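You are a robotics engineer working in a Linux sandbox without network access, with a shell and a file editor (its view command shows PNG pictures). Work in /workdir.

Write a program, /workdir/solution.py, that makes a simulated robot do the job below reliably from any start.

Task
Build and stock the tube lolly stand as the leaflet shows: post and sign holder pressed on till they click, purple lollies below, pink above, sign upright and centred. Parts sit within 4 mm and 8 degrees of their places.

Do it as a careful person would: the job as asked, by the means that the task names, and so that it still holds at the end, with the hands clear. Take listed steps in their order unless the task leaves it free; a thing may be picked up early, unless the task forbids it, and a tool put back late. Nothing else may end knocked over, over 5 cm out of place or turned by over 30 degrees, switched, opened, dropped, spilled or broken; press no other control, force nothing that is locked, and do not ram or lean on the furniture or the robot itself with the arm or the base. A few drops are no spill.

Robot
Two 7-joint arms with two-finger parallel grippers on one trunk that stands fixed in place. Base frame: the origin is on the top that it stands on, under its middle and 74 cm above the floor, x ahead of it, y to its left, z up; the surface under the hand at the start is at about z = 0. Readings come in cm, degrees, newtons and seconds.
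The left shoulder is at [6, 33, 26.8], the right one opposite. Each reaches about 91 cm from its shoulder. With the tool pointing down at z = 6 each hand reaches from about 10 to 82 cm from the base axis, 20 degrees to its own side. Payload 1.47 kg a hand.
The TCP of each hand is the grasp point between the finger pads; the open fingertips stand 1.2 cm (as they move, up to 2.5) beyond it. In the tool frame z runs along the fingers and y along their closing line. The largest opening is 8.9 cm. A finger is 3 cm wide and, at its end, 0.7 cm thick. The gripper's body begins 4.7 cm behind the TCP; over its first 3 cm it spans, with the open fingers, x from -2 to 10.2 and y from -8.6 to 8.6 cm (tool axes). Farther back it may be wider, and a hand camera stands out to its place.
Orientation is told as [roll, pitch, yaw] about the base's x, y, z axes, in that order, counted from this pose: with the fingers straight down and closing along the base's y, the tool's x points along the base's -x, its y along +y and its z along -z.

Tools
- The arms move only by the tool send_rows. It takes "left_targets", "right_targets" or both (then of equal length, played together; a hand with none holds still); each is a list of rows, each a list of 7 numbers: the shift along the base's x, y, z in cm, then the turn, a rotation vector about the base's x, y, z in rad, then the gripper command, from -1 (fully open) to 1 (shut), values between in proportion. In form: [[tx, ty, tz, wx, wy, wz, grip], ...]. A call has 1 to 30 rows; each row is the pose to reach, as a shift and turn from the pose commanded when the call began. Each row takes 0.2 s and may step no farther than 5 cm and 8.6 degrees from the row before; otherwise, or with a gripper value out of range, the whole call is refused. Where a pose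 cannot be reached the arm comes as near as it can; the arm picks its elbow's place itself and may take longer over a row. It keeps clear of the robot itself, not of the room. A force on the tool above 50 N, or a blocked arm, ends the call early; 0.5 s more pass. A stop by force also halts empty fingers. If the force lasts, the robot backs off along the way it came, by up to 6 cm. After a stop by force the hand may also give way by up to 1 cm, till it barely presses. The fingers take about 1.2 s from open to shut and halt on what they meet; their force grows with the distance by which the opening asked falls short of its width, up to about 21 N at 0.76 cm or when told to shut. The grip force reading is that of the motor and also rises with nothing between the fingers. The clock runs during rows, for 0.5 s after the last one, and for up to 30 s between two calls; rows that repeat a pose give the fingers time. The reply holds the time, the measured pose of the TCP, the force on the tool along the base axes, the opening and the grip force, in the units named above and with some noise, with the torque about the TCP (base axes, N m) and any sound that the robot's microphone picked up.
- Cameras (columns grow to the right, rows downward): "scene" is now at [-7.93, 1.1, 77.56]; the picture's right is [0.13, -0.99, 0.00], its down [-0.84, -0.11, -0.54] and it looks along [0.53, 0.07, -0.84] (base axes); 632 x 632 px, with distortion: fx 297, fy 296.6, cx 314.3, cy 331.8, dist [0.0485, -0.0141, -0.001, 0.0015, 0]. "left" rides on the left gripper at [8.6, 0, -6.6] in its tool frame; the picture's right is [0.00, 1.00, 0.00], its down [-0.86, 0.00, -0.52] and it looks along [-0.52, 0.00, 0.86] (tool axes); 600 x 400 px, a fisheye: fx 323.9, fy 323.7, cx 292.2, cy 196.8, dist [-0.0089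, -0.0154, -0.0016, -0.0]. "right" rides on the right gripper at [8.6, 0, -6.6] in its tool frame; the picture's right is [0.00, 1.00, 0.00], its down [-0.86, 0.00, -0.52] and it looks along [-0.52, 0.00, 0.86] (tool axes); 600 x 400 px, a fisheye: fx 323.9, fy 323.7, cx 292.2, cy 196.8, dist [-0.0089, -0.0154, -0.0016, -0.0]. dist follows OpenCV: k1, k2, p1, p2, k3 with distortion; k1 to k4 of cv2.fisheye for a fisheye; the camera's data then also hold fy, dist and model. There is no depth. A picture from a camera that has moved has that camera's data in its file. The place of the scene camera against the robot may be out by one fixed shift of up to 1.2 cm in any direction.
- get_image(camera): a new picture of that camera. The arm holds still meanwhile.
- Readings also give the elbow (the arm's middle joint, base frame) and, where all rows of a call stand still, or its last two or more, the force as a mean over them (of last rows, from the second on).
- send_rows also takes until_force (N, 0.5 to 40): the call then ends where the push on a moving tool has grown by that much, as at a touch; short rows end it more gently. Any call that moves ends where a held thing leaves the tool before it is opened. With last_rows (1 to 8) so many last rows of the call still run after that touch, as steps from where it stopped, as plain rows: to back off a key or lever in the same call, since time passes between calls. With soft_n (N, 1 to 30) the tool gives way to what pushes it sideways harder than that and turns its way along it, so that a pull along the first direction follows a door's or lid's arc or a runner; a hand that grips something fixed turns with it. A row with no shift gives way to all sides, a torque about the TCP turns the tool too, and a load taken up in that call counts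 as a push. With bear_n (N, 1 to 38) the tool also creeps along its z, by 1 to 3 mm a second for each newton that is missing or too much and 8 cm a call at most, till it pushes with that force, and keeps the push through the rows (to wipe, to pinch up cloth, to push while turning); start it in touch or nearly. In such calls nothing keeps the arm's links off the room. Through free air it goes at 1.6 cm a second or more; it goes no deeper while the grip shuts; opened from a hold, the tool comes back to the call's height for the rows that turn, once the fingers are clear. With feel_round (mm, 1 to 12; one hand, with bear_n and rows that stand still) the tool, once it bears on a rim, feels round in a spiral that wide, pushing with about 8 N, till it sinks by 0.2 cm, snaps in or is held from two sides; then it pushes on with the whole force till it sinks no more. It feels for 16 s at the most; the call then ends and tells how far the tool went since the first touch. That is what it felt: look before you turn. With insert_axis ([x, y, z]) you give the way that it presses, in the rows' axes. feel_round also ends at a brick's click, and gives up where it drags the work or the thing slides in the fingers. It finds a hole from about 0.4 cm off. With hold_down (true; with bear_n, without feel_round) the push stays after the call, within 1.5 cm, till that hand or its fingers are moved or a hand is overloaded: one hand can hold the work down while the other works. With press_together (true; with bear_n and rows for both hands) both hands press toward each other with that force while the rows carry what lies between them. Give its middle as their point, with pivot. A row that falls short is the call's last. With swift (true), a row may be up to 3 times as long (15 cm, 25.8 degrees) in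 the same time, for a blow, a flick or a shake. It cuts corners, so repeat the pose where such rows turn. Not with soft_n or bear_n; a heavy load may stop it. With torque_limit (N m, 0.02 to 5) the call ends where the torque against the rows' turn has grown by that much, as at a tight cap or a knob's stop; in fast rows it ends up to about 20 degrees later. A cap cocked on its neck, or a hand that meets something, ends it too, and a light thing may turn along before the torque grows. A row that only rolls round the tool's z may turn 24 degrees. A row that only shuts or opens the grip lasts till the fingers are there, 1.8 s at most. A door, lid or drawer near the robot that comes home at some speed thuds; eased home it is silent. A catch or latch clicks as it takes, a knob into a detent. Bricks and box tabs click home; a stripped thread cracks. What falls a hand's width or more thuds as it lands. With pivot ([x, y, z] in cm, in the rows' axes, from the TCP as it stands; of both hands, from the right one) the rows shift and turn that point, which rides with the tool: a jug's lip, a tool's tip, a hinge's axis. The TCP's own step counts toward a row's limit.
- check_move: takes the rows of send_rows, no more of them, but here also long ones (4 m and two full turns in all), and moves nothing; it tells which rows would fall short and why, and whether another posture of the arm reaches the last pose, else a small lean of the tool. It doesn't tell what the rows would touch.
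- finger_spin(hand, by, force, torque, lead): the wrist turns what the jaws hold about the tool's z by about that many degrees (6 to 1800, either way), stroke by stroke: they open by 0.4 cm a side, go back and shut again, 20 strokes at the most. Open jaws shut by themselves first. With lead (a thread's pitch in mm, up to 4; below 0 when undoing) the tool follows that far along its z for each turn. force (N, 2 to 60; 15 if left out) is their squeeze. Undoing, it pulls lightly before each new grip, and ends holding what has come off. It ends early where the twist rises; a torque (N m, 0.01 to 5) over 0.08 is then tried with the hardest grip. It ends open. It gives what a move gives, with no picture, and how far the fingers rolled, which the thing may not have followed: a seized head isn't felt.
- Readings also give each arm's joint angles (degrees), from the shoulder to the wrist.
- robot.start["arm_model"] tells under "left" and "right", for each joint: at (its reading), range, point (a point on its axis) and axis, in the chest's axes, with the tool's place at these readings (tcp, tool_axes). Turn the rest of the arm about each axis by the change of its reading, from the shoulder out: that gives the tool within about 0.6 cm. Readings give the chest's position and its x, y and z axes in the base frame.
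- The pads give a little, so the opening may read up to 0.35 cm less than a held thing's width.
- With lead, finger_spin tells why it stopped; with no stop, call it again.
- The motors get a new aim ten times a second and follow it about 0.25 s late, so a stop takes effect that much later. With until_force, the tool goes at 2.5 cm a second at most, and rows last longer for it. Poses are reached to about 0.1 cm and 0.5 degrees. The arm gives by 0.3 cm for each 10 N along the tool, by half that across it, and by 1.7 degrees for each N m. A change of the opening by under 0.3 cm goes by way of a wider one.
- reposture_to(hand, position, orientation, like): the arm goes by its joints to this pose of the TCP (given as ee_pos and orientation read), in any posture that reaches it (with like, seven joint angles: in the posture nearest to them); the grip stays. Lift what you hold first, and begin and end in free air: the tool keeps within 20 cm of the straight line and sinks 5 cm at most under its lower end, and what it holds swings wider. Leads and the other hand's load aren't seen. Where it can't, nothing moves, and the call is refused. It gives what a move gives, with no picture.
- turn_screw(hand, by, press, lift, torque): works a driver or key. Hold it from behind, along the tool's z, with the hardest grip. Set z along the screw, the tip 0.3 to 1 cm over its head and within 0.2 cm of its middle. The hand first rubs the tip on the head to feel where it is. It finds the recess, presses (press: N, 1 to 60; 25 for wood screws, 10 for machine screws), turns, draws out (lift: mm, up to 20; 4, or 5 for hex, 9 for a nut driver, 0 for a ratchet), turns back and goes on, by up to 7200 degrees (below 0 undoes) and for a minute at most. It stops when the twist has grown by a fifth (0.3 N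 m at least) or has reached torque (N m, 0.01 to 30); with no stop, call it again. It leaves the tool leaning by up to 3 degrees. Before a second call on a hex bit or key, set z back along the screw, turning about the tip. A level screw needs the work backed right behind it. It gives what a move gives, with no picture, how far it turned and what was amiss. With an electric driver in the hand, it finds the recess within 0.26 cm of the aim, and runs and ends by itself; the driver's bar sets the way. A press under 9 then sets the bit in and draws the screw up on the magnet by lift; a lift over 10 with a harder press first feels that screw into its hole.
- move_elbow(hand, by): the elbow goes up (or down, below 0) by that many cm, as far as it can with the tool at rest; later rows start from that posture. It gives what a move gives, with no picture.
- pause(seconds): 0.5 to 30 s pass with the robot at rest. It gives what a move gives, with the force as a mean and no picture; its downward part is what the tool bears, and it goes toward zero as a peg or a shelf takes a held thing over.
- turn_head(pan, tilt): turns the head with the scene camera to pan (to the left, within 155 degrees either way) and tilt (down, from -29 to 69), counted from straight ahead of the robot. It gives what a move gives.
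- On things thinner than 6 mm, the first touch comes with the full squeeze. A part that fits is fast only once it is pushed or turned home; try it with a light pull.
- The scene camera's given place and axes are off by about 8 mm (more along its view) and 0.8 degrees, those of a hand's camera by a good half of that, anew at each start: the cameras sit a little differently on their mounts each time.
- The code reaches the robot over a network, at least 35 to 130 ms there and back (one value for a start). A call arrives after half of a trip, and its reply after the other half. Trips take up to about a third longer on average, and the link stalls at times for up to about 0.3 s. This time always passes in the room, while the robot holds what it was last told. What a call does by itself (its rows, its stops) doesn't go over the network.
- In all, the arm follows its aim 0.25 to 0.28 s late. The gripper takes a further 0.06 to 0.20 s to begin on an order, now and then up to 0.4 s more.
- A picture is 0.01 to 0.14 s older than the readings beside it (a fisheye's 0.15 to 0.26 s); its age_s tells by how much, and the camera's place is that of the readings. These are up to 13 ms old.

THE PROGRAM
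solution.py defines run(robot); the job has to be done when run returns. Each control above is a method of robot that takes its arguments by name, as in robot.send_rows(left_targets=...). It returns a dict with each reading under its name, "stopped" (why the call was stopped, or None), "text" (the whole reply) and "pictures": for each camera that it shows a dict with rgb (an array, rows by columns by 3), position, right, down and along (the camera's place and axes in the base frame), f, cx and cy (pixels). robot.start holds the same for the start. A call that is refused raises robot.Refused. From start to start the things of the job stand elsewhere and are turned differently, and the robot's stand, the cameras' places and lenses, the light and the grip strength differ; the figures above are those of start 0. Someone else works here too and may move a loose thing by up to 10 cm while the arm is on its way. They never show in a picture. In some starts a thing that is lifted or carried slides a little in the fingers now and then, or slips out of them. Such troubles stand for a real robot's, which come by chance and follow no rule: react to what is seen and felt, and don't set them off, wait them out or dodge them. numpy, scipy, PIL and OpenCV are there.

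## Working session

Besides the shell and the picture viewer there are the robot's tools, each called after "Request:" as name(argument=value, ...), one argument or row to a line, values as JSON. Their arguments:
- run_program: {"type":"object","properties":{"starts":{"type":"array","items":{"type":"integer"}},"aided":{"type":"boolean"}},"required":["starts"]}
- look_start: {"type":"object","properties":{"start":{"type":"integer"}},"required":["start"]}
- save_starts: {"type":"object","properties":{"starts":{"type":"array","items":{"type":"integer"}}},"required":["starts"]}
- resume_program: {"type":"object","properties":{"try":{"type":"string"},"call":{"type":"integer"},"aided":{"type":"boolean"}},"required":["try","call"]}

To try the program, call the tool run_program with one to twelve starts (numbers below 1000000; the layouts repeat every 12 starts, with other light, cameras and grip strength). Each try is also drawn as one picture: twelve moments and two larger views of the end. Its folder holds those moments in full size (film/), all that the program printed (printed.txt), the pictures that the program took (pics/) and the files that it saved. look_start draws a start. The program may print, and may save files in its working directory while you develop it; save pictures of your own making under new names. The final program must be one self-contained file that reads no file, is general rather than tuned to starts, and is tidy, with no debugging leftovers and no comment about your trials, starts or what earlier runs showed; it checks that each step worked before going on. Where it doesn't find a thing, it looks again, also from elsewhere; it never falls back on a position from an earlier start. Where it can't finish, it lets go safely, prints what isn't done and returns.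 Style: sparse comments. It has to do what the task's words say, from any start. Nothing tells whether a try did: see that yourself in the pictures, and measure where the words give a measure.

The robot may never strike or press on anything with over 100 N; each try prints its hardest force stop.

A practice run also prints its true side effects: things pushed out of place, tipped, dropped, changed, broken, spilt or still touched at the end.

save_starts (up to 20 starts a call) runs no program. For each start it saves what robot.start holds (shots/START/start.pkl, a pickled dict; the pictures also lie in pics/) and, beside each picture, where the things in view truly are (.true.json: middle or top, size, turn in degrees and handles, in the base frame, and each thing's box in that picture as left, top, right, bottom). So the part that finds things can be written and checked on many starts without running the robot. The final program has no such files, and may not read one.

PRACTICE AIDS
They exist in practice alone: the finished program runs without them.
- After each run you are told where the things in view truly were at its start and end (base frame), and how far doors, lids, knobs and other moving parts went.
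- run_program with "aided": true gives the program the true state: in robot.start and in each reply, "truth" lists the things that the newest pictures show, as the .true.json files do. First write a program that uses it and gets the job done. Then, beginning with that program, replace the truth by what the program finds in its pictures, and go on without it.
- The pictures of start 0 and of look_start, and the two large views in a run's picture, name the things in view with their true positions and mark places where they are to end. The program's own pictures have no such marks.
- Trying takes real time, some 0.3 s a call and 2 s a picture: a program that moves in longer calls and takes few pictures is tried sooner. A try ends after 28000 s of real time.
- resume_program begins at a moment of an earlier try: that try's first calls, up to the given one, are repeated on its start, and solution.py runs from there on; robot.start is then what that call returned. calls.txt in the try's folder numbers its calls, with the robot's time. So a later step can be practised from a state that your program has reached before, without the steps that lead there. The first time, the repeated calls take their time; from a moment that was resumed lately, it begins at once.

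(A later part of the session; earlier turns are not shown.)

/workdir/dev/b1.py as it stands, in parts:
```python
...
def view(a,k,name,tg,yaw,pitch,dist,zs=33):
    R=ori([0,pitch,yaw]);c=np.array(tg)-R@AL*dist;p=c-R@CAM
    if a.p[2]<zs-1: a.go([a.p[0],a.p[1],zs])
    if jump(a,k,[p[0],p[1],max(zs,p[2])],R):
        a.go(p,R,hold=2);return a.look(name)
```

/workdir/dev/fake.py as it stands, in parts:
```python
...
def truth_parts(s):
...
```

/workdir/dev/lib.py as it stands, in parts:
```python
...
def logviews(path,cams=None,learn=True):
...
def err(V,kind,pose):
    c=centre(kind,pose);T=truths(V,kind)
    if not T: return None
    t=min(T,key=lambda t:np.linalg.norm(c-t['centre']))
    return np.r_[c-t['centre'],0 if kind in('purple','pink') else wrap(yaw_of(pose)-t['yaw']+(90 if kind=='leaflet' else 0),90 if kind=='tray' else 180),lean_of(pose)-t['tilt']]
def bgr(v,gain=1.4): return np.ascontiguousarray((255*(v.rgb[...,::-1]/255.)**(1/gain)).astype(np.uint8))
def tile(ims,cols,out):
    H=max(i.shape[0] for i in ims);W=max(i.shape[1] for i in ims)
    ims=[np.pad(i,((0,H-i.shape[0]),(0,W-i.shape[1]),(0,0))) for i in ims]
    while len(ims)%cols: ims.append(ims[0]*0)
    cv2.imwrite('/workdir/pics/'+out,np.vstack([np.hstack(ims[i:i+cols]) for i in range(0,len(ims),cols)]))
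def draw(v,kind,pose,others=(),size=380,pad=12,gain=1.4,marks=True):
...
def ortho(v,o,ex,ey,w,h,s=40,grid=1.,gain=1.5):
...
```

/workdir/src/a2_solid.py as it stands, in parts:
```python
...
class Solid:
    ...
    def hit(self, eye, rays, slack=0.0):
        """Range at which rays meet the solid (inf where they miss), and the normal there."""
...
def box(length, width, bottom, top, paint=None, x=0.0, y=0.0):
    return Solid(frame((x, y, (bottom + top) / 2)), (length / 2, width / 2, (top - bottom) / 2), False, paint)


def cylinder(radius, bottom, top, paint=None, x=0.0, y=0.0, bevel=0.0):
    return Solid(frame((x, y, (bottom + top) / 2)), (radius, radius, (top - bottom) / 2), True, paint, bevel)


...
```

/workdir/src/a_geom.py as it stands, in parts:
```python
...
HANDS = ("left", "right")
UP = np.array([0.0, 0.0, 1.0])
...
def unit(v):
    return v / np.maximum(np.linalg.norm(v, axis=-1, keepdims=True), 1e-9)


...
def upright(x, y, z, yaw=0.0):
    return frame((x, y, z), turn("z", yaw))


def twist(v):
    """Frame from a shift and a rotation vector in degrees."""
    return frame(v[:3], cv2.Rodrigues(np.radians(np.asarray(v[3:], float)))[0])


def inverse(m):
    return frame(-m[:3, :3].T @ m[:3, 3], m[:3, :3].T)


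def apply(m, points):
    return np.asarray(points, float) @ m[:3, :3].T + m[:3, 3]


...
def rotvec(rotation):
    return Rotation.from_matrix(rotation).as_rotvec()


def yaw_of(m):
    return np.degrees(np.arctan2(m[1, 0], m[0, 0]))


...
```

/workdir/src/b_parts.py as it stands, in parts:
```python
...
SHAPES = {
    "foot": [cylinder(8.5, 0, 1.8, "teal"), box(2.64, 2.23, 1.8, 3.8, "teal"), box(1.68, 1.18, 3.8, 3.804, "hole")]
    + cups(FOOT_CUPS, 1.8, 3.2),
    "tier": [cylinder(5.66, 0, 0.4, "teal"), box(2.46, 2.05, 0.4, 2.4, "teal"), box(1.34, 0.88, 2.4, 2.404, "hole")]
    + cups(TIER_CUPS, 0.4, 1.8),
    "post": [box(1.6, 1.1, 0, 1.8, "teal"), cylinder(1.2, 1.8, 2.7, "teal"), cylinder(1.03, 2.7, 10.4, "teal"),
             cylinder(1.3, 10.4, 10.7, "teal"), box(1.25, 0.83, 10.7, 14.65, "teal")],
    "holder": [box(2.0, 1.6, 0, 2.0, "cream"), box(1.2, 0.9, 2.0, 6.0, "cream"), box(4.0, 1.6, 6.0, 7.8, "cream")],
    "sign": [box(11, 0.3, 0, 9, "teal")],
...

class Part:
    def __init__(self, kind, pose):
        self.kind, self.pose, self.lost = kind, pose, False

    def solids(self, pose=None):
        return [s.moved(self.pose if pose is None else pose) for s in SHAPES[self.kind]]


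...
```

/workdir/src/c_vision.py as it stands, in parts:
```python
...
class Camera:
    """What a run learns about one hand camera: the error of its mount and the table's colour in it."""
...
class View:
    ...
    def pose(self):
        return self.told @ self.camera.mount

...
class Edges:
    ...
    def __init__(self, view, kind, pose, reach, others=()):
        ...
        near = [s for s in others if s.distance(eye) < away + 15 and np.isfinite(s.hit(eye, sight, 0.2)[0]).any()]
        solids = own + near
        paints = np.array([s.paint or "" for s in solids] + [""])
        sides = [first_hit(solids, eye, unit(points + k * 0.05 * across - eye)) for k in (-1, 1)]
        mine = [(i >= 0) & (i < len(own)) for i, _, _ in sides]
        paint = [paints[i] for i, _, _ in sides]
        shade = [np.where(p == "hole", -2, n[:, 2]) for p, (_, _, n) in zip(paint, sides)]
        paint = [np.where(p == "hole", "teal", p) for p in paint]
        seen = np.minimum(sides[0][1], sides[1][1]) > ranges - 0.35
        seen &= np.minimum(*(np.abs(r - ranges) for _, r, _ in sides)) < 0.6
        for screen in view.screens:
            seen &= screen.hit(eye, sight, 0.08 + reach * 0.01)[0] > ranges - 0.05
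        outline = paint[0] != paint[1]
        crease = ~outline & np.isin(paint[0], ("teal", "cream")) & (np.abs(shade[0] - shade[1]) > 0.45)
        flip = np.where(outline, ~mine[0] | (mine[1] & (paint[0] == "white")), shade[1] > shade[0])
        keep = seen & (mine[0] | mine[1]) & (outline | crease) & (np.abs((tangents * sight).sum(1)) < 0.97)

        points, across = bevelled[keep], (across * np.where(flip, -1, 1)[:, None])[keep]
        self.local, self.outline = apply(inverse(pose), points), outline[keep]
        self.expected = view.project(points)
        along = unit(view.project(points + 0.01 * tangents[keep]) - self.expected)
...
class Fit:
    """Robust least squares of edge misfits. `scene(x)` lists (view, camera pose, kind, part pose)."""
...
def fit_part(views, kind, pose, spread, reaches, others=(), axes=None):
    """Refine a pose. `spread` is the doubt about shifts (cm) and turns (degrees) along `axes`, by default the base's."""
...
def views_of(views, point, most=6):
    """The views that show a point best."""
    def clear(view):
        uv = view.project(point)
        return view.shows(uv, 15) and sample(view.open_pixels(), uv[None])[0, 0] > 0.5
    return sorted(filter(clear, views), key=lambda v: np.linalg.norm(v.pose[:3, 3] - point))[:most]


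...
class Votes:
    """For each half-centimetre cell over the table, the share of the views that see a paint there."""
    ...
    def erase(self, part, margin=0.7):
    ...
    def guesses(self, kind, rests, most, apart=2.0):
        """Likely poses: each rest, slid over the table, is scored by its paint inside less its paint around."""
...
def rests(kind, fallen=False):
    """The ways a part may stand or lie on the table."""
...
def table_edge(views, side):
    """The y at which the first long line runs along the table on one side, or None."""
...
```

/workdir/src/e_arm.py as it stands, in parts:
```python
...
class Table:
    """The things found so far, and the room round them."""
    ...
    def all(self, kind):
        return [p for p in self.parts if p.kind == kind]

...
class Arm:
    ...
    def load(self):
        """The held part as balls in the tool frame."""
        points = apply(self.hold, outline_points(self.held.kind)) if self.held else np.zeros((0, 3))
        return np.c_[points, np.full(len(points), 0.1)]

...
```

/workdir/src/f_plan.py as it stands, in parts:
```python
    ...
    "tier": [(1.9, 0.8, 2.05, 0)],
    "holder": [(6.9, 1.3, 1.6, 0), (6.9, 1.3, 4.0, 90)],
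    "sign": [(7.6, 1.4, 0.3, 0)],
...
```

```bash
cd /workdir && head -12 runs/009_start0/printed.txt; python3 - <<'EOF'
import pickle,numpy as np
log=pickle.load(open('/workdir/runs/009_start0/log.pkl','rb'))
for i,(n,k,r) in enumerate(log):
    if 'clock' in r and (i>130 or 22<i<31): print(i,n,k.get('hand',list(k)[0]),k.get('position',''),r['left_ee_pos'],r['left_orientation'],r['left_width'],r['left_grip_force'],r['left_contact_force'],r['clock'])
print(log[89][2]['text'][-400:]);print([k for k in log[89][2]][:])
print(pickle.load(open('/workdir/runs/009_start0/tags.pkl','rb')).__repr__()[:10],[t[:3] for t in pickle.load(open('/workdir/runs/009_start0/tags.pkl','rb'))])
EOF
```

```text
== post left cost 0.6 0.83 0.0
gripped z 0.80 tcp [19.37 11.36 14.25] F [ 0.6 -0.2  0. ] w 0.84 clicks 0
lifted z 4.26 tcp [19.45 11.4  17.71] F [-0.5  0.  -0.8] w 0.84 clicks 0
witness True [ 47.8  -10.52  17.75]
above z 4.86 tcp [36.78 -4.11 18.31] F [ 0.6 -0.6 -0.9] w 0.84 clicks 0
   [25 send_rows ['heard: snap']]
touch True z 2.01 tcp [36.79 -4.19 15.46] F [ 1.2  0.3 -1.3] w 0.84 clicks 0
press 10 True z 2.01 tcp [36.8  -4.19 15.46] F [0.4 0.1 0.4] w 0.84 clicks 0
press 15 True z 2.01 tcp [36.8  -4.19 15.46] F [0.  0.8 1. ] w 0.84 clicks 0
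opened z 2.01 tcp [36.71 -4.19 15.46] F [ 0.5  0.1 -0.2] w 2.02 clicks 0
   truth [([36.8, -4.1, 9.4], -98.0, 0)]
== tier left cost 2.4 2.05 0.0
23 reposture_to right [47.78469838781637, -10.442018950782817, 17.729162807928716] [36.78, -4.11, 18.31] [0.2, 0.0, 82.3] 0.84 20.8 [0.6, -0.6, -0.9] 36.0
25 send_rows left_targets  [36.79, -4.19, 15.46] [0.1, 0.0, 82.3] 0.84 21.1 [1.2, 0.3, -1.3] 39.2
26 send_rows left_targets  [36.8, -4.19, 15.46] [0.1, 0.0, 82.3] 0.84 21.3 [0.4, 0.1, 0.4] 41.4
27 send_rows left_targets  [36.8, -4.19, 15.46] [0.1, 0.0, 82.3] 0.84 20.9 [0.0, 0.8, 1.0] 44.1
29 send_rows left_targets  [36.71, -4.19, 15.46] [0.1, 0.0, 82.3] 2.02 0.1 [0.5, 0.1, -0.2] 45.7
30 send_rows left_targets  [36.83, -4.07, 21.48] [0.1, 0.1, 82.3] 2.02 0.0 [-1.0, 0.2, -1.4] 47.1
131 send_rows left_targets  [20.16, -16.89, 7.78] [0.0, 0.0, -119.6] 2.14 20.7 [0.1, 0.2, 0.5] 176.6
132 send_rows left_targets  [20.16, -16.89, 7.78] [0.0, 0.0, -119.6] 2.14 20.8 [0.3, 0.0, -0.4] 177.7
133 send_rows left_targets  [20.19, -16.9, 11.3] [0.0, 0.0, -119.6] 2.14 20.9 [0.6, -0.4, -1.2] 179.1
135 send_rows left_targets  [20.11, -16.92, 19.34] [0.0, 0.0, -119.5] 2.14 21.1 [0.2, -0.3, -0.2] 181.4
136 reposture_to left [33.55095758917784, -6.599947247767716, 35.27999904187204] [22.87, -15.91, 21.92] [0.3, 0.0, -154.2] 0.0 17.0 [-0.1, 0.1, 0.8] 183.6
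rce: [-0.2, 0.1, -0.1]
right_moment: [0.01, 0.02, -0.01]
right_width: 8.87
right_grip_force: 0.0
right_joint angles: [3.0, 7.6, 7.6, 90.1, 19.3, 96.4, 55.3]
right_elbow: [15.23, -31.92, 55.13]
left joints allow a turn about the tool's z of: [140.0, -220.0]
chest position: [0.0, 0.0, 26.8]
chest axes: [[1.0, 0.0, 0.0002], [0.0, 1.0, 0.0], [-0.0002, 0.0, 1.0]]
head pan, tilt: [7.7, 57.5]
heard: snap
['stopped', 'text', 'clock', 'left_ee_pos', 'left_orientation', 'left_contact_force', 'left_moment', 'left_width', 'left_grip_force', 'left_joint angles', 'left_elbow', 'right_ee_pos', 'right_orientation', 'right_contact_force', 'right_moment', 'right_width', 'right_grip_force', 'right_joint angles', 'right_elbow', "left joints allow a turn about the tool's z of", 'chest position', 'chest axes', 'head pan, tilt', 'heard', 'truth', 'pictures']
[(5, 'post [(5, 'post hover', 'left'), (10, 'post at', 'left'), (14, 'post lifted', 'left'), (21, 'post above', 'left'), (24, 'post witness', 'right'), (28, 'post in', 'left'), (31, 'post out', 'left'), (32, 'post witness out', 'right'), (37, 'tier hover', 'left'), (42, 'tier at', 'left'), (46, 'tier lifted', 'left'), (53, 'tier above', 'left'), (56, 'tier witness', 'right'), (59, 'tier in', 'left'), (62, 'tier out', 'left'), (63, 'tier witness out', 'right'), (68, 'holder hover', 'left'), (72, 'holder at', 'left'), (76, 'holder lifted', 'left'), (83, 'holder above', 'left'), (86, 'holder witness', 'right'), (90, 'holder in', 'left'), (94, 'holder out', 'left'), (95, 'holder witness out', 'right'), (100, 'pink hover', 'right'), (105, 'pink at', 'right'), (109, 'pink lifted', 'right'), (116, 'pink above', 'right'), (118, 'pink in', 'right'), (121, 'pink out', 'right'), (127, 'pink hover', 'left'), (130, 'pink at', 'left'), (134, 'pink lifted',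 'left')]
```

View /workdir/runs/009_start0/film.png

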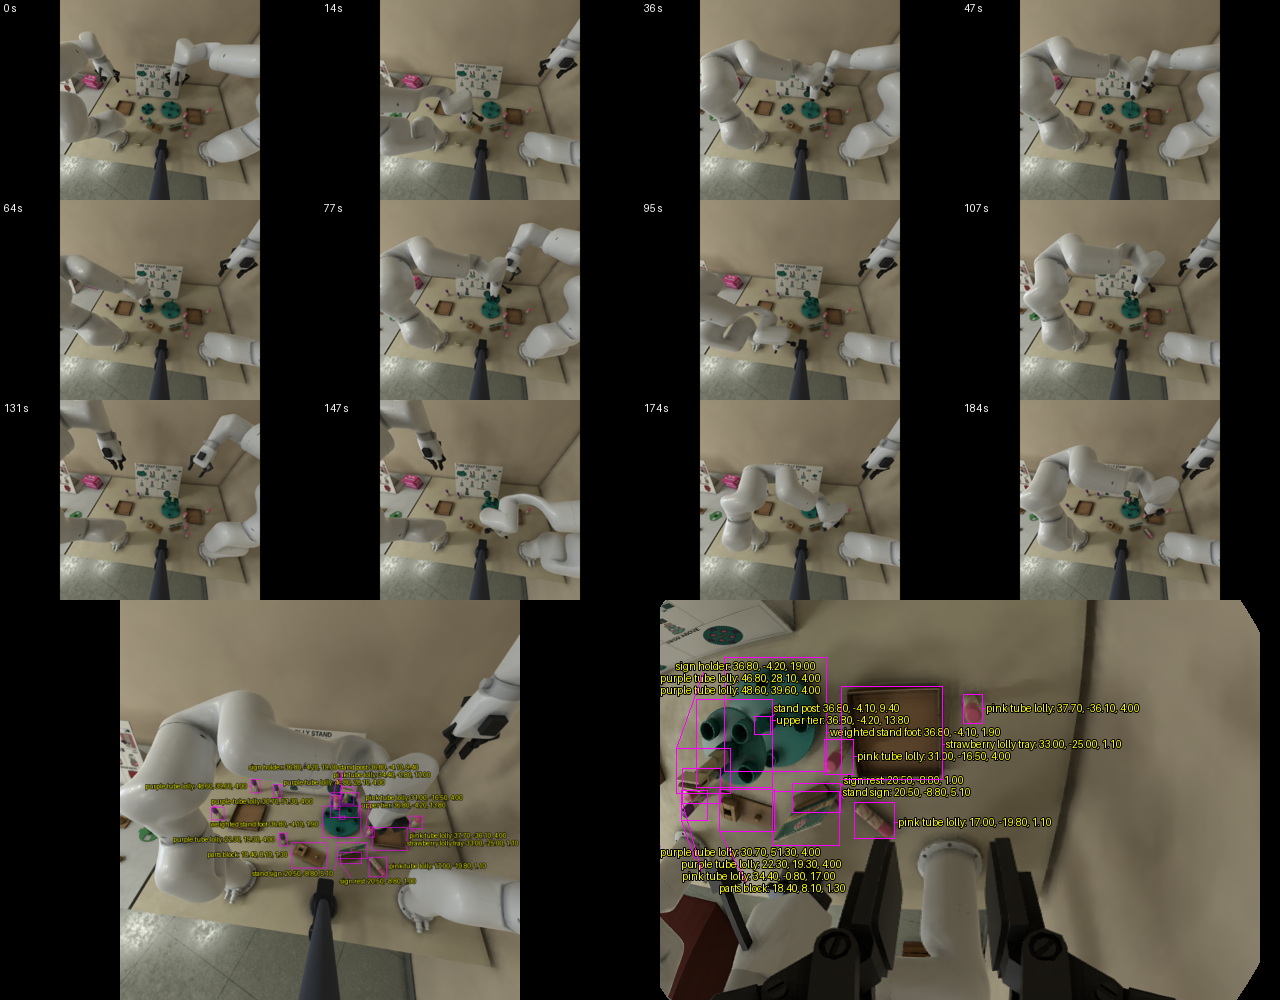

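```bash
cd /workdir
python3 - <<'EOF'
p='/workdir/src/b_parts.py';s=open(p).read()
s=s.replace("\n\n\nclass Part:","\nSHAPES.update({\"foot plate\": SHAPES[\"foot\"][:1], \"tier plate\": SHAPES[\"tier\"][:1]})\n\n\nclass Part:")
open(p,'w').write(s)
EOF
cat > /tmp/t4.py <<'EOF'
exec(open('/workdir/dev/lib.py').read())
import sys
def calibrate(views, parts, reaches, doubt=1.):
    cams=list({v.camera:0 for v in views});base=[c.mount for c in cams]
    pairs=[(v,i) for i,(kind,pose) in enumerate(parts) for c in cams for v in views_of([v for v in views if v.camera is c],pose[:3,3],9)]
    def mounts(x): return {c:m@twist(x[6*i:6*i+6]) for i,(c,m) in enumerate(zip(cams,base))}
    def poses(x): return [p@upright(a,b,0,c) for (_,p),(a,b,c) in zip(parts,x[6*len(cams):].reshape(-1,3))]
    def scene(x):
        m,p=mounts(x),poses(x)
        return [(v,v.told@m[v.camera],parts[i][0],p[i]) for v,i in pairs]
    def adopt(x):
        for c,m in mounts(x).items(): c.mount=m
    fit=Fit(scene,[.4*doubt]*3+[.6*doubt]*3+([.4*doubt]*3+[.6*doubt]*3)*(len(cams)-1)+[1,1,5]*len(parts),reaches,on_round=adopt)
    adopt(fit.x);fit.poses=poses(fit.x);return fit
def mv(c): return np.r_[c.mount[:3,3],np.degrees(rotvec(c.mount[:3,:3]))]
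for s in map(int,sys.argv[1:]):
    cams={h:Camera() for h in HANDS};V=logviews('006_start%d'%s,cams);t=time.time()
    W=Votes(V,['teal']);foot=W.guesses('foot',rests('foot'),1)[0][1];W.erase(Part('foot',foot),2);tier=W.guesses('tier',rests('tier'),1)[0][1]
    t1=time.time();f=calibrate(V,[('foot plate',foot),('tier plate',tier)],(14,8,4))
    print(s,'t %.1f %.1f'%(t1-t,time.time()-t1),'sup %.2f'%f.support,err(V,'foot',f.poses[0])[:2],err(V,'tier',f.poses[1])[:2]);t1=time.time()
    P=[]
    for k,p in zip(('foot','tier'),f.poses):
        vs=views_of(V,p[:3,3],4);F=[fit_part(vs,k,p@upright(0,0,0,y),(.1,.1,0,0,0,8),(5,2)) for y in range(0,90,10)]
        b=max(F,key=lambda f:f.agreeing);F2=[fit_part(vs,k,b.pose@upright(0,0,0,y),(.1,.1,0,0,0,3),(2,)) for y in (0,90)]
        b=max(F2,key=lambda f:f.agreeing);P.append((k,b.pose));print('  ',k,np.array([f.agreeing for f in F]).round(),np.array([f.agreeing for f in F2]).round(1),err(V,k,b.pose))
    t2=time.time();f=calibrate(V,P,(3,2))
    print('   t %.1f %.1f'%(t2-t1,time.time()-t2),'sup %.2f'%f.support,err(V,'foot',f.poses[0]),err(V,'tier',f.poses[1]),'\n   ',mv(cams['left']),mv(cams['right']),f.error[:12])
    pickle.dump(({h:c.mount for h,c in cams.items()},f.poses),open('/tmp/cal%d.pkl'%s,'wb'))
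    if s==0: tile([draw(v,k,p) for k,p in zip(('foot','tier'),f.poses) for v in views_of(V,p[:3,3],4)],4,'a.png')
print(np.load('/workdir/dev/mount0.npy'))
EOF
python3 /tmp/t4.py 0 1 7
```

```text
0 t 3.3 0.4 sup 0.72 [ 0.06 -0.05] [ 0.12 -0.03]
   foot [553. 408. 412. 357. 351. 378. 427. 529. 859.] [858.1 763.8] [ 0.06 -0.01  0.    0.04  0.  ]
   tier [310. 338. 364. 495. 749. 751. 509. 402. 366.] [754.1 670.6] [ 0.06  0.01  0.   -0.38  0.  ]
   t 3.4 1.2 sup 0.65 [ 0.04 -0.03  0.    0.05  0.  ] [ 0.1  -0.    0.   -0.38  0.  ] 
    [ 0.36 -0.05 -0.7  -0.36  0.44  0.28] [ 0.4  -0.03  0.15 -0.38  0.14  0.31] [0.03 0.04 0.02 0.05 0.03 0.02 0.04 0.03 0.02 0.04 0.04 0.02]
1 t 3.8 0.7 sup 0.71 [0.06 0.03] [ 0.06 -0.04]
   foot [721. 575. 402. 345. 329. 334. 360. 416. 612.] [717.3 791.1] [ 0.05  0.11  0.   -0.33  0.  ]
   tier [580. 399. 301. 327. 316. 318. 395. 523. 719.] [714.9 648.5] [ 0.02 -0.03  0.   -0.23  0.  ]
   t 4.1 1.3 sup 0.66 [ 0.04  0.08  0.   -0.31  0.  ] [ 0.03  0.    0.   -0.3   0.  ] 
    [-0.1   0.13 -0.24 -0.41 -0.05 -0.08] [ 0.34  0.05 -0.27  0.34  0.17  0.16] [0.03 0.03 0.02 0.04 0.04 0.02 0.04 0.03 0.02 0.03 0.04 0.02]
7 t 3.8 0.6 sup 0.69 [-0.01  0.02] [ 0.03 -0.03]
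   foot [803. 510. 442. 379. 351. 357. 412. 428. 579.] [807.2 729.6] [-0.01  0.05  0.    0.08  0.  ]
   tier [690. 520. 380. 342. 297. 331. 327. 422. 585.] [689.8 610.6] [-0.   -0.    0.    0.24  0.  ]
   t 4.2 1.5 sup 0.63 [-0.02  0.06  0.    0.07  0.  ] [ 0.03  0.02  0.   -0.01  0.  ] 
    [ 0.03 -0.14 -0.28  0.43 -0.1   0.1 ] [-0.35 -0.21 -0.51  0.3  -0.11  0.19] [0.03 0.03 0.02 0.04 0.04 0.02 0.04 0.03 0.02 0.04 0.04 0.02]
[ 0.23 -0.02 -0.57 -0.3   0.57  0.15  0.4  -0.08  0.19 -0.5   0.06  0.27]
```

View /workdir/pics/a.png

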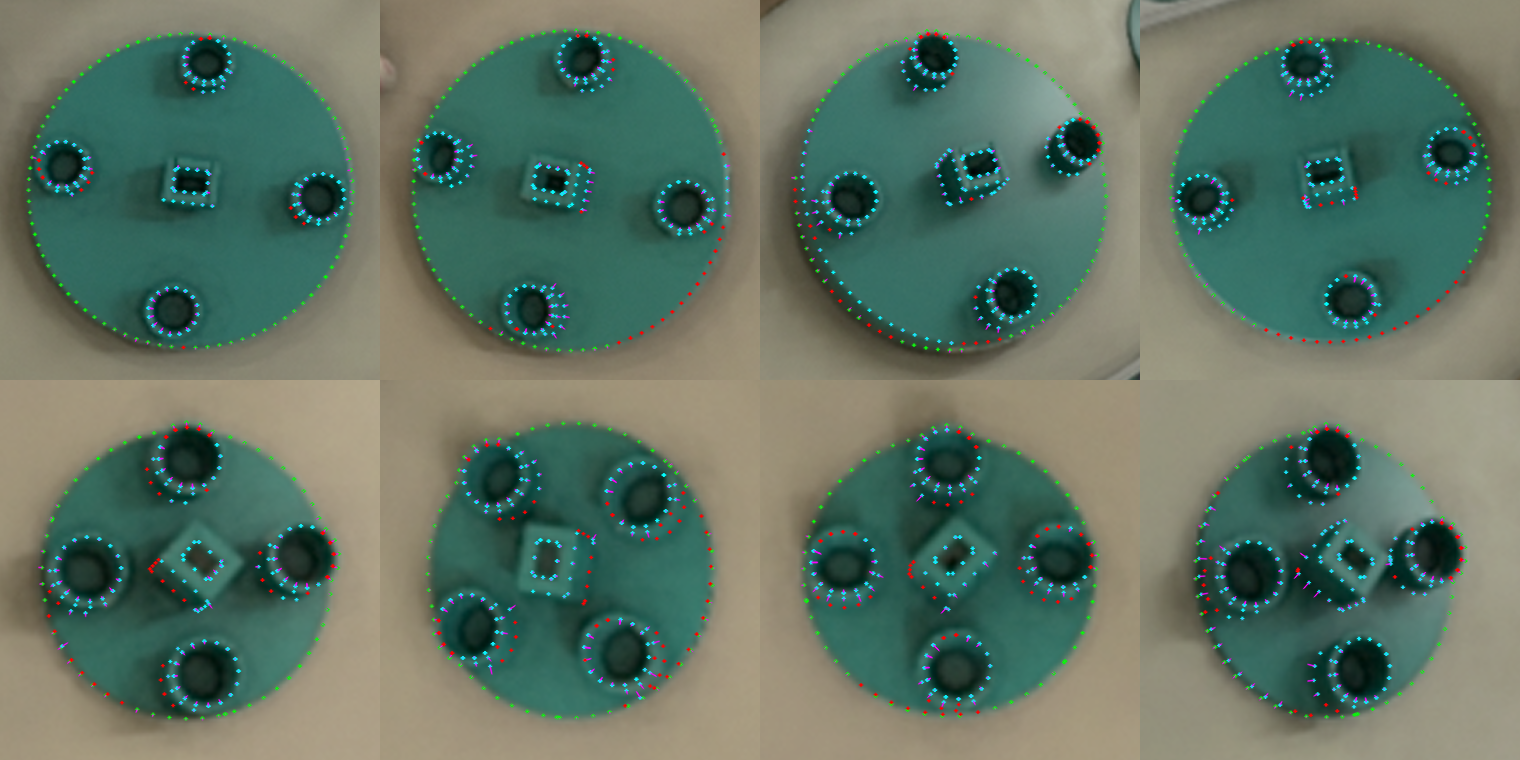

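```bash
cd /workdir && cat >> dev/lib.py <<'EOF'
def cams_of(m):
    cams={h:Camera() for h in HANDS}
    for h,x in zip(HANDS,np.reshape(m,(2,6))): cams[h].mount=twist(x)
    return cams
def mv(c): return np.r_[c.mount[:3,3],np.degrees(rotvec(c.mount[:3,:3]))]
def tagged(run,cams):
    V={v.call:v for v in logviews(run,cams,learn=False)};D={}
    for i,t,h,hold in pickle.load(open('/workdir/runs/%s/tags.pkl'%run,'rb')):
        V[i].hold=hold;D.setdefault(t,V[i])
    return D
EOF
cat > /tmp/t5.py <<'EOF'
exec(open('/workdir/dev/lib.py').read())
cams=cams_of(np.load('dev/mount0.npy'));logviews('006_start0',cams);D=tagged('009_start0',cams)
tile([bgr(D[k+' '+t],1.5)[::-1,::-1] for k in ('post','tier','holder') for t in ('hover','above','witness')],3,'a.png')
EOF
python3 /tmp/t5.py
```

```text
(no output)
```

View /workdir/pics/a.png

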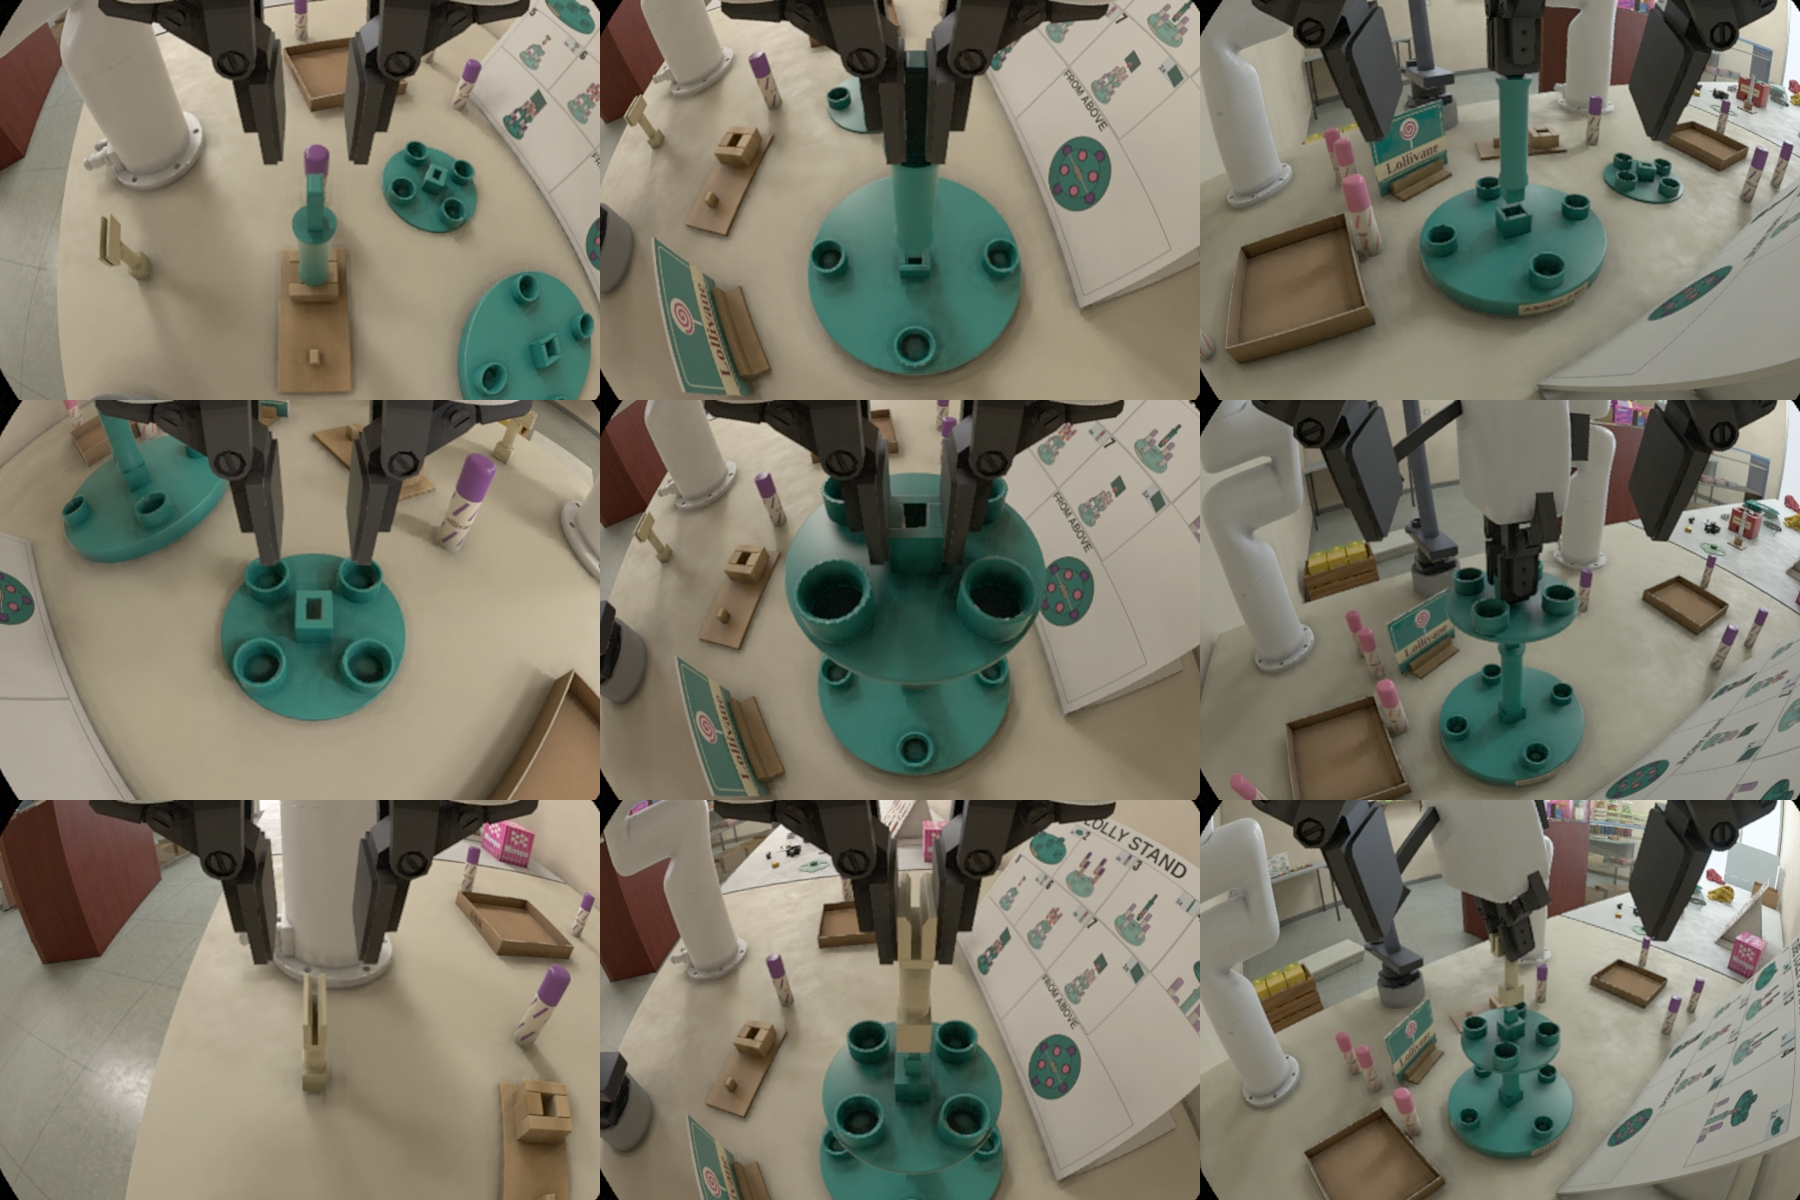

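```bash
cd /workdir && cat > /tmp/t5.py <<'EOF'
exec(open('/workdir/dev/lib.py').read())
cams=cams_of(np.load('dev/mount0.npy'));logviews('006_start0',cams);D=tagged('009_start0',cams)
ims=[]
P=upright(3.4,17.2,0,-92);v=D['holder at'];sg=np.sign(apply(inverse(P),v.pose[:3,3])[0])
ims.append(ortho(v,apply(P,(2*sg,0,0)),P[:3,1],P[:3,2],(-2,2),(3,9),s=90,grid=.5))
ims.append(ortho(v,apply(P,(1*sg,0,0)),P[:3,1],P[:3,2],(-2,2),(-1,5),s=90,grid=.5))
P=upright(36.8,-4.15,15.06,-98.5);v=D['holder witness out'];sg=np.sign(apply(inverse(P),v.pose[:3,3])[1]);print(apply(inverse(P),v.pose[:3,3]))
ims.append(ortho(v,apply(P,(0,.7*sg,0)),P[:3,0],P[:3,2],(-3,3),(-2,9),s=50,grid=.5))
v=D['holder out'];print(apply(inverse(P),v.pose[:3,3]))
ims.append(ortho(v,apply(P,(0,0,7.8)),P[:3,1],P[:3,0],(-2,2),(-3,3),s=90,grid=.5))
tile(ims,4,'a.png')
EOF
python3 /tmp/t5.py
```

```text
[16.94 22.45 21.21]
[12.29 -0.1  18.4 ]
```

View /workdir/pics/a.png

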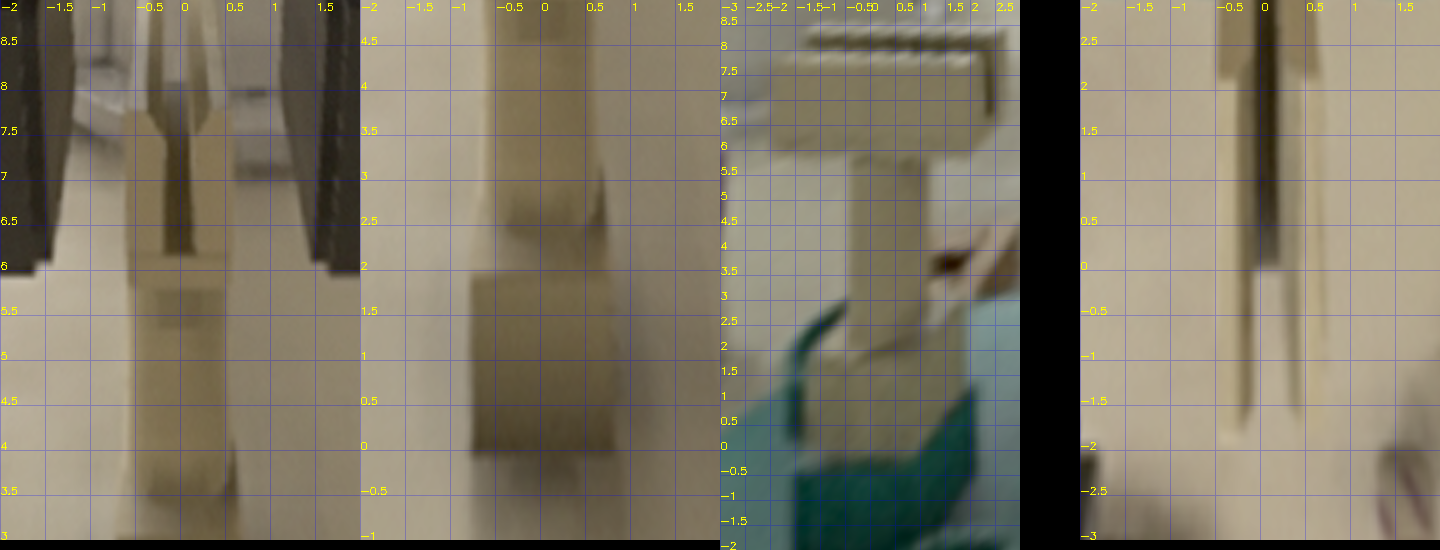

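```bash
cd /workdir && python3 - <<'EOF'
p='/workdir/src/b_parts.py';s=open(p).read()
s=s.replace("""[box(2.0, 1.6, 0, 2.0, "cream"), box(1.2, 0.9, 2.0, 6.0, "cream"), box(4.0, 1.6, 6.0, 7.8, "cream")],""",
"""[box(2.0, 1.6, 0, 1.97, "cream"), cylinder(0.6, 1.97, 5.8, "cream"), box(4.0, 1.18, 5.8, 7.8, "cream")],""")
s=s.replace("""cylinder(1.03, 2.7, 10.4, "teal"),
             cylinder(1.3, 10.4, 10.7, "teal"), box(1.25, 0.83, 10.7, 14.65, "teal")]""","""cylinder(1.03, 2.7, 10.3, "teal"),
             cylinder(1.3, 10.3, 10.6, "teal"), box(1.25, 0.83, 10.6, 14.65, "teal")]""")
open(p,'w').write(s)
EOF
sed -i 's/"holder": \[(6.9, 1.3, 1.6, 0)/"holder": [(6.9, 1.3, 1.4, 0)/' src/f_plan.py
cat > /tmp/t5.py <<'EOF'
exec(open('/workdir/dev/lib.py').read());exec(open('/workdir/dev/fake.py').read())
cams=cams_of(np.load('dev/mount0.npy'));logviews('006_start0',cams);D=tagged('009_start0',cams)
T=Table();T.parts=truth_parts(0);ims=[];rng=np.random.default_rng(0)
for k,p in [('post',T.all('post')[0]),('tier',T.all('tier')[0]),('holder',T.all('holder')[0]),('pink',min(T.all('pink'),key=lambda p:p.pose[0,3]))]:
    O=T.solids([p])
    for tags in (['hover'],['at'],['hover','at']):
        vs=[D[k+' '+t] for t in tags];out=[]
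        for i in range(3):
            f=fit_part(vs,k,p.pose@upright(*rng.normal(0,.2,2),0,rng.normal(0,3)),(.4,.4,0,0,0,5*(k!='pink')),(10,4,2),O)
            d=inverse(p.pose)@f.pose;out.append(np.r_[f.pose[:2,3]-p.pose[:2,3],yaw_of(d)])
        print(k,tags,*out,'err',f.error,'sup %.2f n %d'%(f.support,f.count))
    ims+=[draw(v,k,f.pose,O) for v in vs]
tile(ims,4,'a.png')
EOF
python3 /tmp/t5.py
```

```text
post ['hover'] [ 0.01 -0.09  2.24] [ 0.01 -0.09  2.18] [ 0.02 -0.08  1.65] err [0.01 0.02 1.32] sup 0.68 n 89
post ['at'] [-0.01 -0.07  0.22] [-0.01 -0.06 -0.29] [-0.02 -0.08  0.13] err [0.01 0.02 1.14] sup 0.48 n 97
post ['hover', 'at'] [ 0.   -0.07  0.59] [-0.   -0.07  0.77] [-0.   -0.07  0.44] err [0.01 0.01 0.96] sup 0.55 n 189
tier ['hover'] [ 0.07  0.04 -0.31] [ 0.07  0.04 -0.31] [ 0.07  0.04 -0.31] err [0.01 0.01 0.09] sup 0.76 n 484
tier ['at'] [ 0.14  0.04 -0.05] [ 0.14  0.04 -0.05] [ 0.14  0.04 -0.05] err [0.   0.   0.08] sup 0.69 n 513
tier ['hover', 'at'] [0.14 0.04 3.57] [ 0.11  0.05 -0.19] [ 0.11  0.05 -0.19] err [0.   0.   0.06] sup 0.67 n 999
holder ['hover'] [ 0.01 -0.03 -0.23] [ 0.01 -0.06 -0.19] [ 0.01 -0.03 -0.21] err [0.01 0.03 0.39] sup 0.65 n 104
holder ['at'] [ 0.05 -0.08 -2.08] [ 0.05 -0.09 -2.09] [ 0.02 -0.07 -0.75] err [0.01 0.03 0.42] sup 0.39 n 149
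holder ['hover', 'at'] [ 0.   -0.07 -0.3 ] [ 0.01 -0.07 -0.39] [ 0.01 -0.07 -0.52] err [0.01 0.02 0.28] sup 0.50 n 252
pink ['hover'] [ 0.2  -0.36 -3.27] [ 0.2  -0.36  1.74] [ 0.2  -0.36  5.07] err [0.02 0.04] sup 0.52 n 45
pink ['at'] [ 0.21 -0.78 -1.3 ] [ 0.26 -0.73  3.09] [ 0.29 -0.74 -4.02] err [0.02 0.04] sup 0.50 n 88
pink ['hover', 'at'] [ 0.31 -0.75  2.97] [ 0.32 -0.74  2.62] [ 0.31 -0.74  1.86] err [0.01 0.04] sup 0.44 n 132
```

View /workdir/pics/a.png

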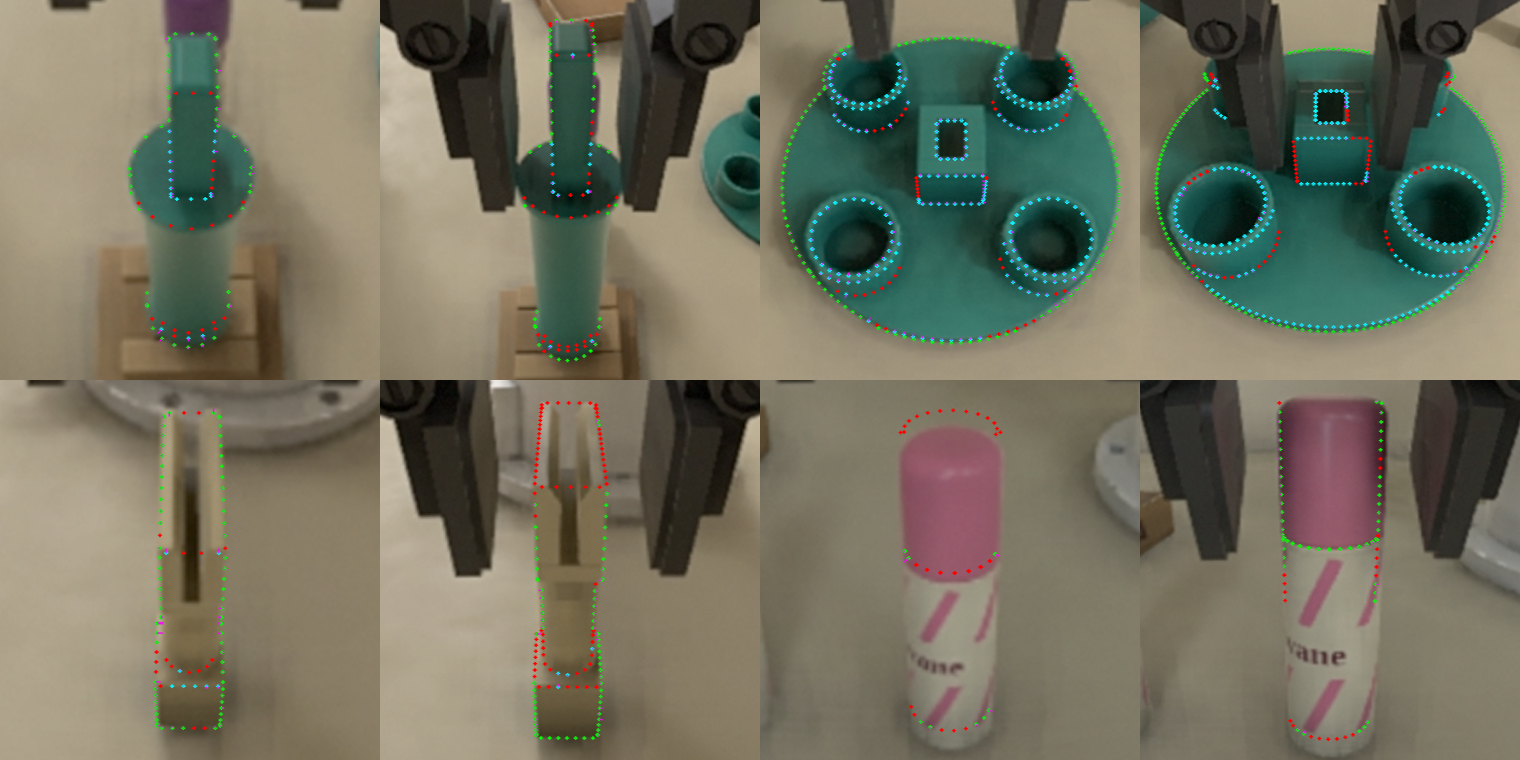

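```bash
cd /workdir && python3 - <<'EOF'
p='/workdir/src/c_vision.py';s=open(p).read()
old=s[s.index("        seen = np.minimum(sides"):s.index("        outline = paint[0]")]
s=s.replace(old,"""        seen = np.ones(len(points), bool)
        for solid in solids:
            if solid.paint != "hole":
                seen &= solid.hit(eye, sight, -0.02)[0] > ranges - 0.05
        for screen in view.screens:
            seen &= screen.hit(eye, sight, 0.08 + reach * 0.01)[0] > ranges - 0.05
""")
open(p,'w').write(s)
EOF
cat > /tmp/t6.py <<'EOF'
exec(open('/workdir/dev/lib.py').read());exec(open('/workdir/dev/fake.py').read())
cams=cams_of(np.load('dev/mount0.npy'));logviews('006_start0',cams);D=tagged('009_start0',cams)
ims=[]
V={v.call:v for v in logviews('009_start0',cams,False)}
for c,P in [(100,(14.6,-18,0)),(105,(14.6,-18,0)),(127,(20.2,-16.9,0)),(130,(20.2,-16.9,0))]:
    v=V[c];P=np.array(P,float);d=unit((v.pose[:3,3]-P)*(1,1,0));print(v.pose[:3,3]-P)
    ims.append(ortho(v,P+1.07*d,np.cross(UP,d),UP,(-1.7,1.7),(-.7,10.5),s=70,grid=.5))
tile(ims,4,'a.png')
EOF
python3 /tmp/t6.py
```

```text
[-3.42 14.38 15.04]
[-2.41 11.11  8.99]
[ 4.7   7.77 21.88]
[ 4.68  7.66 14.81]
```

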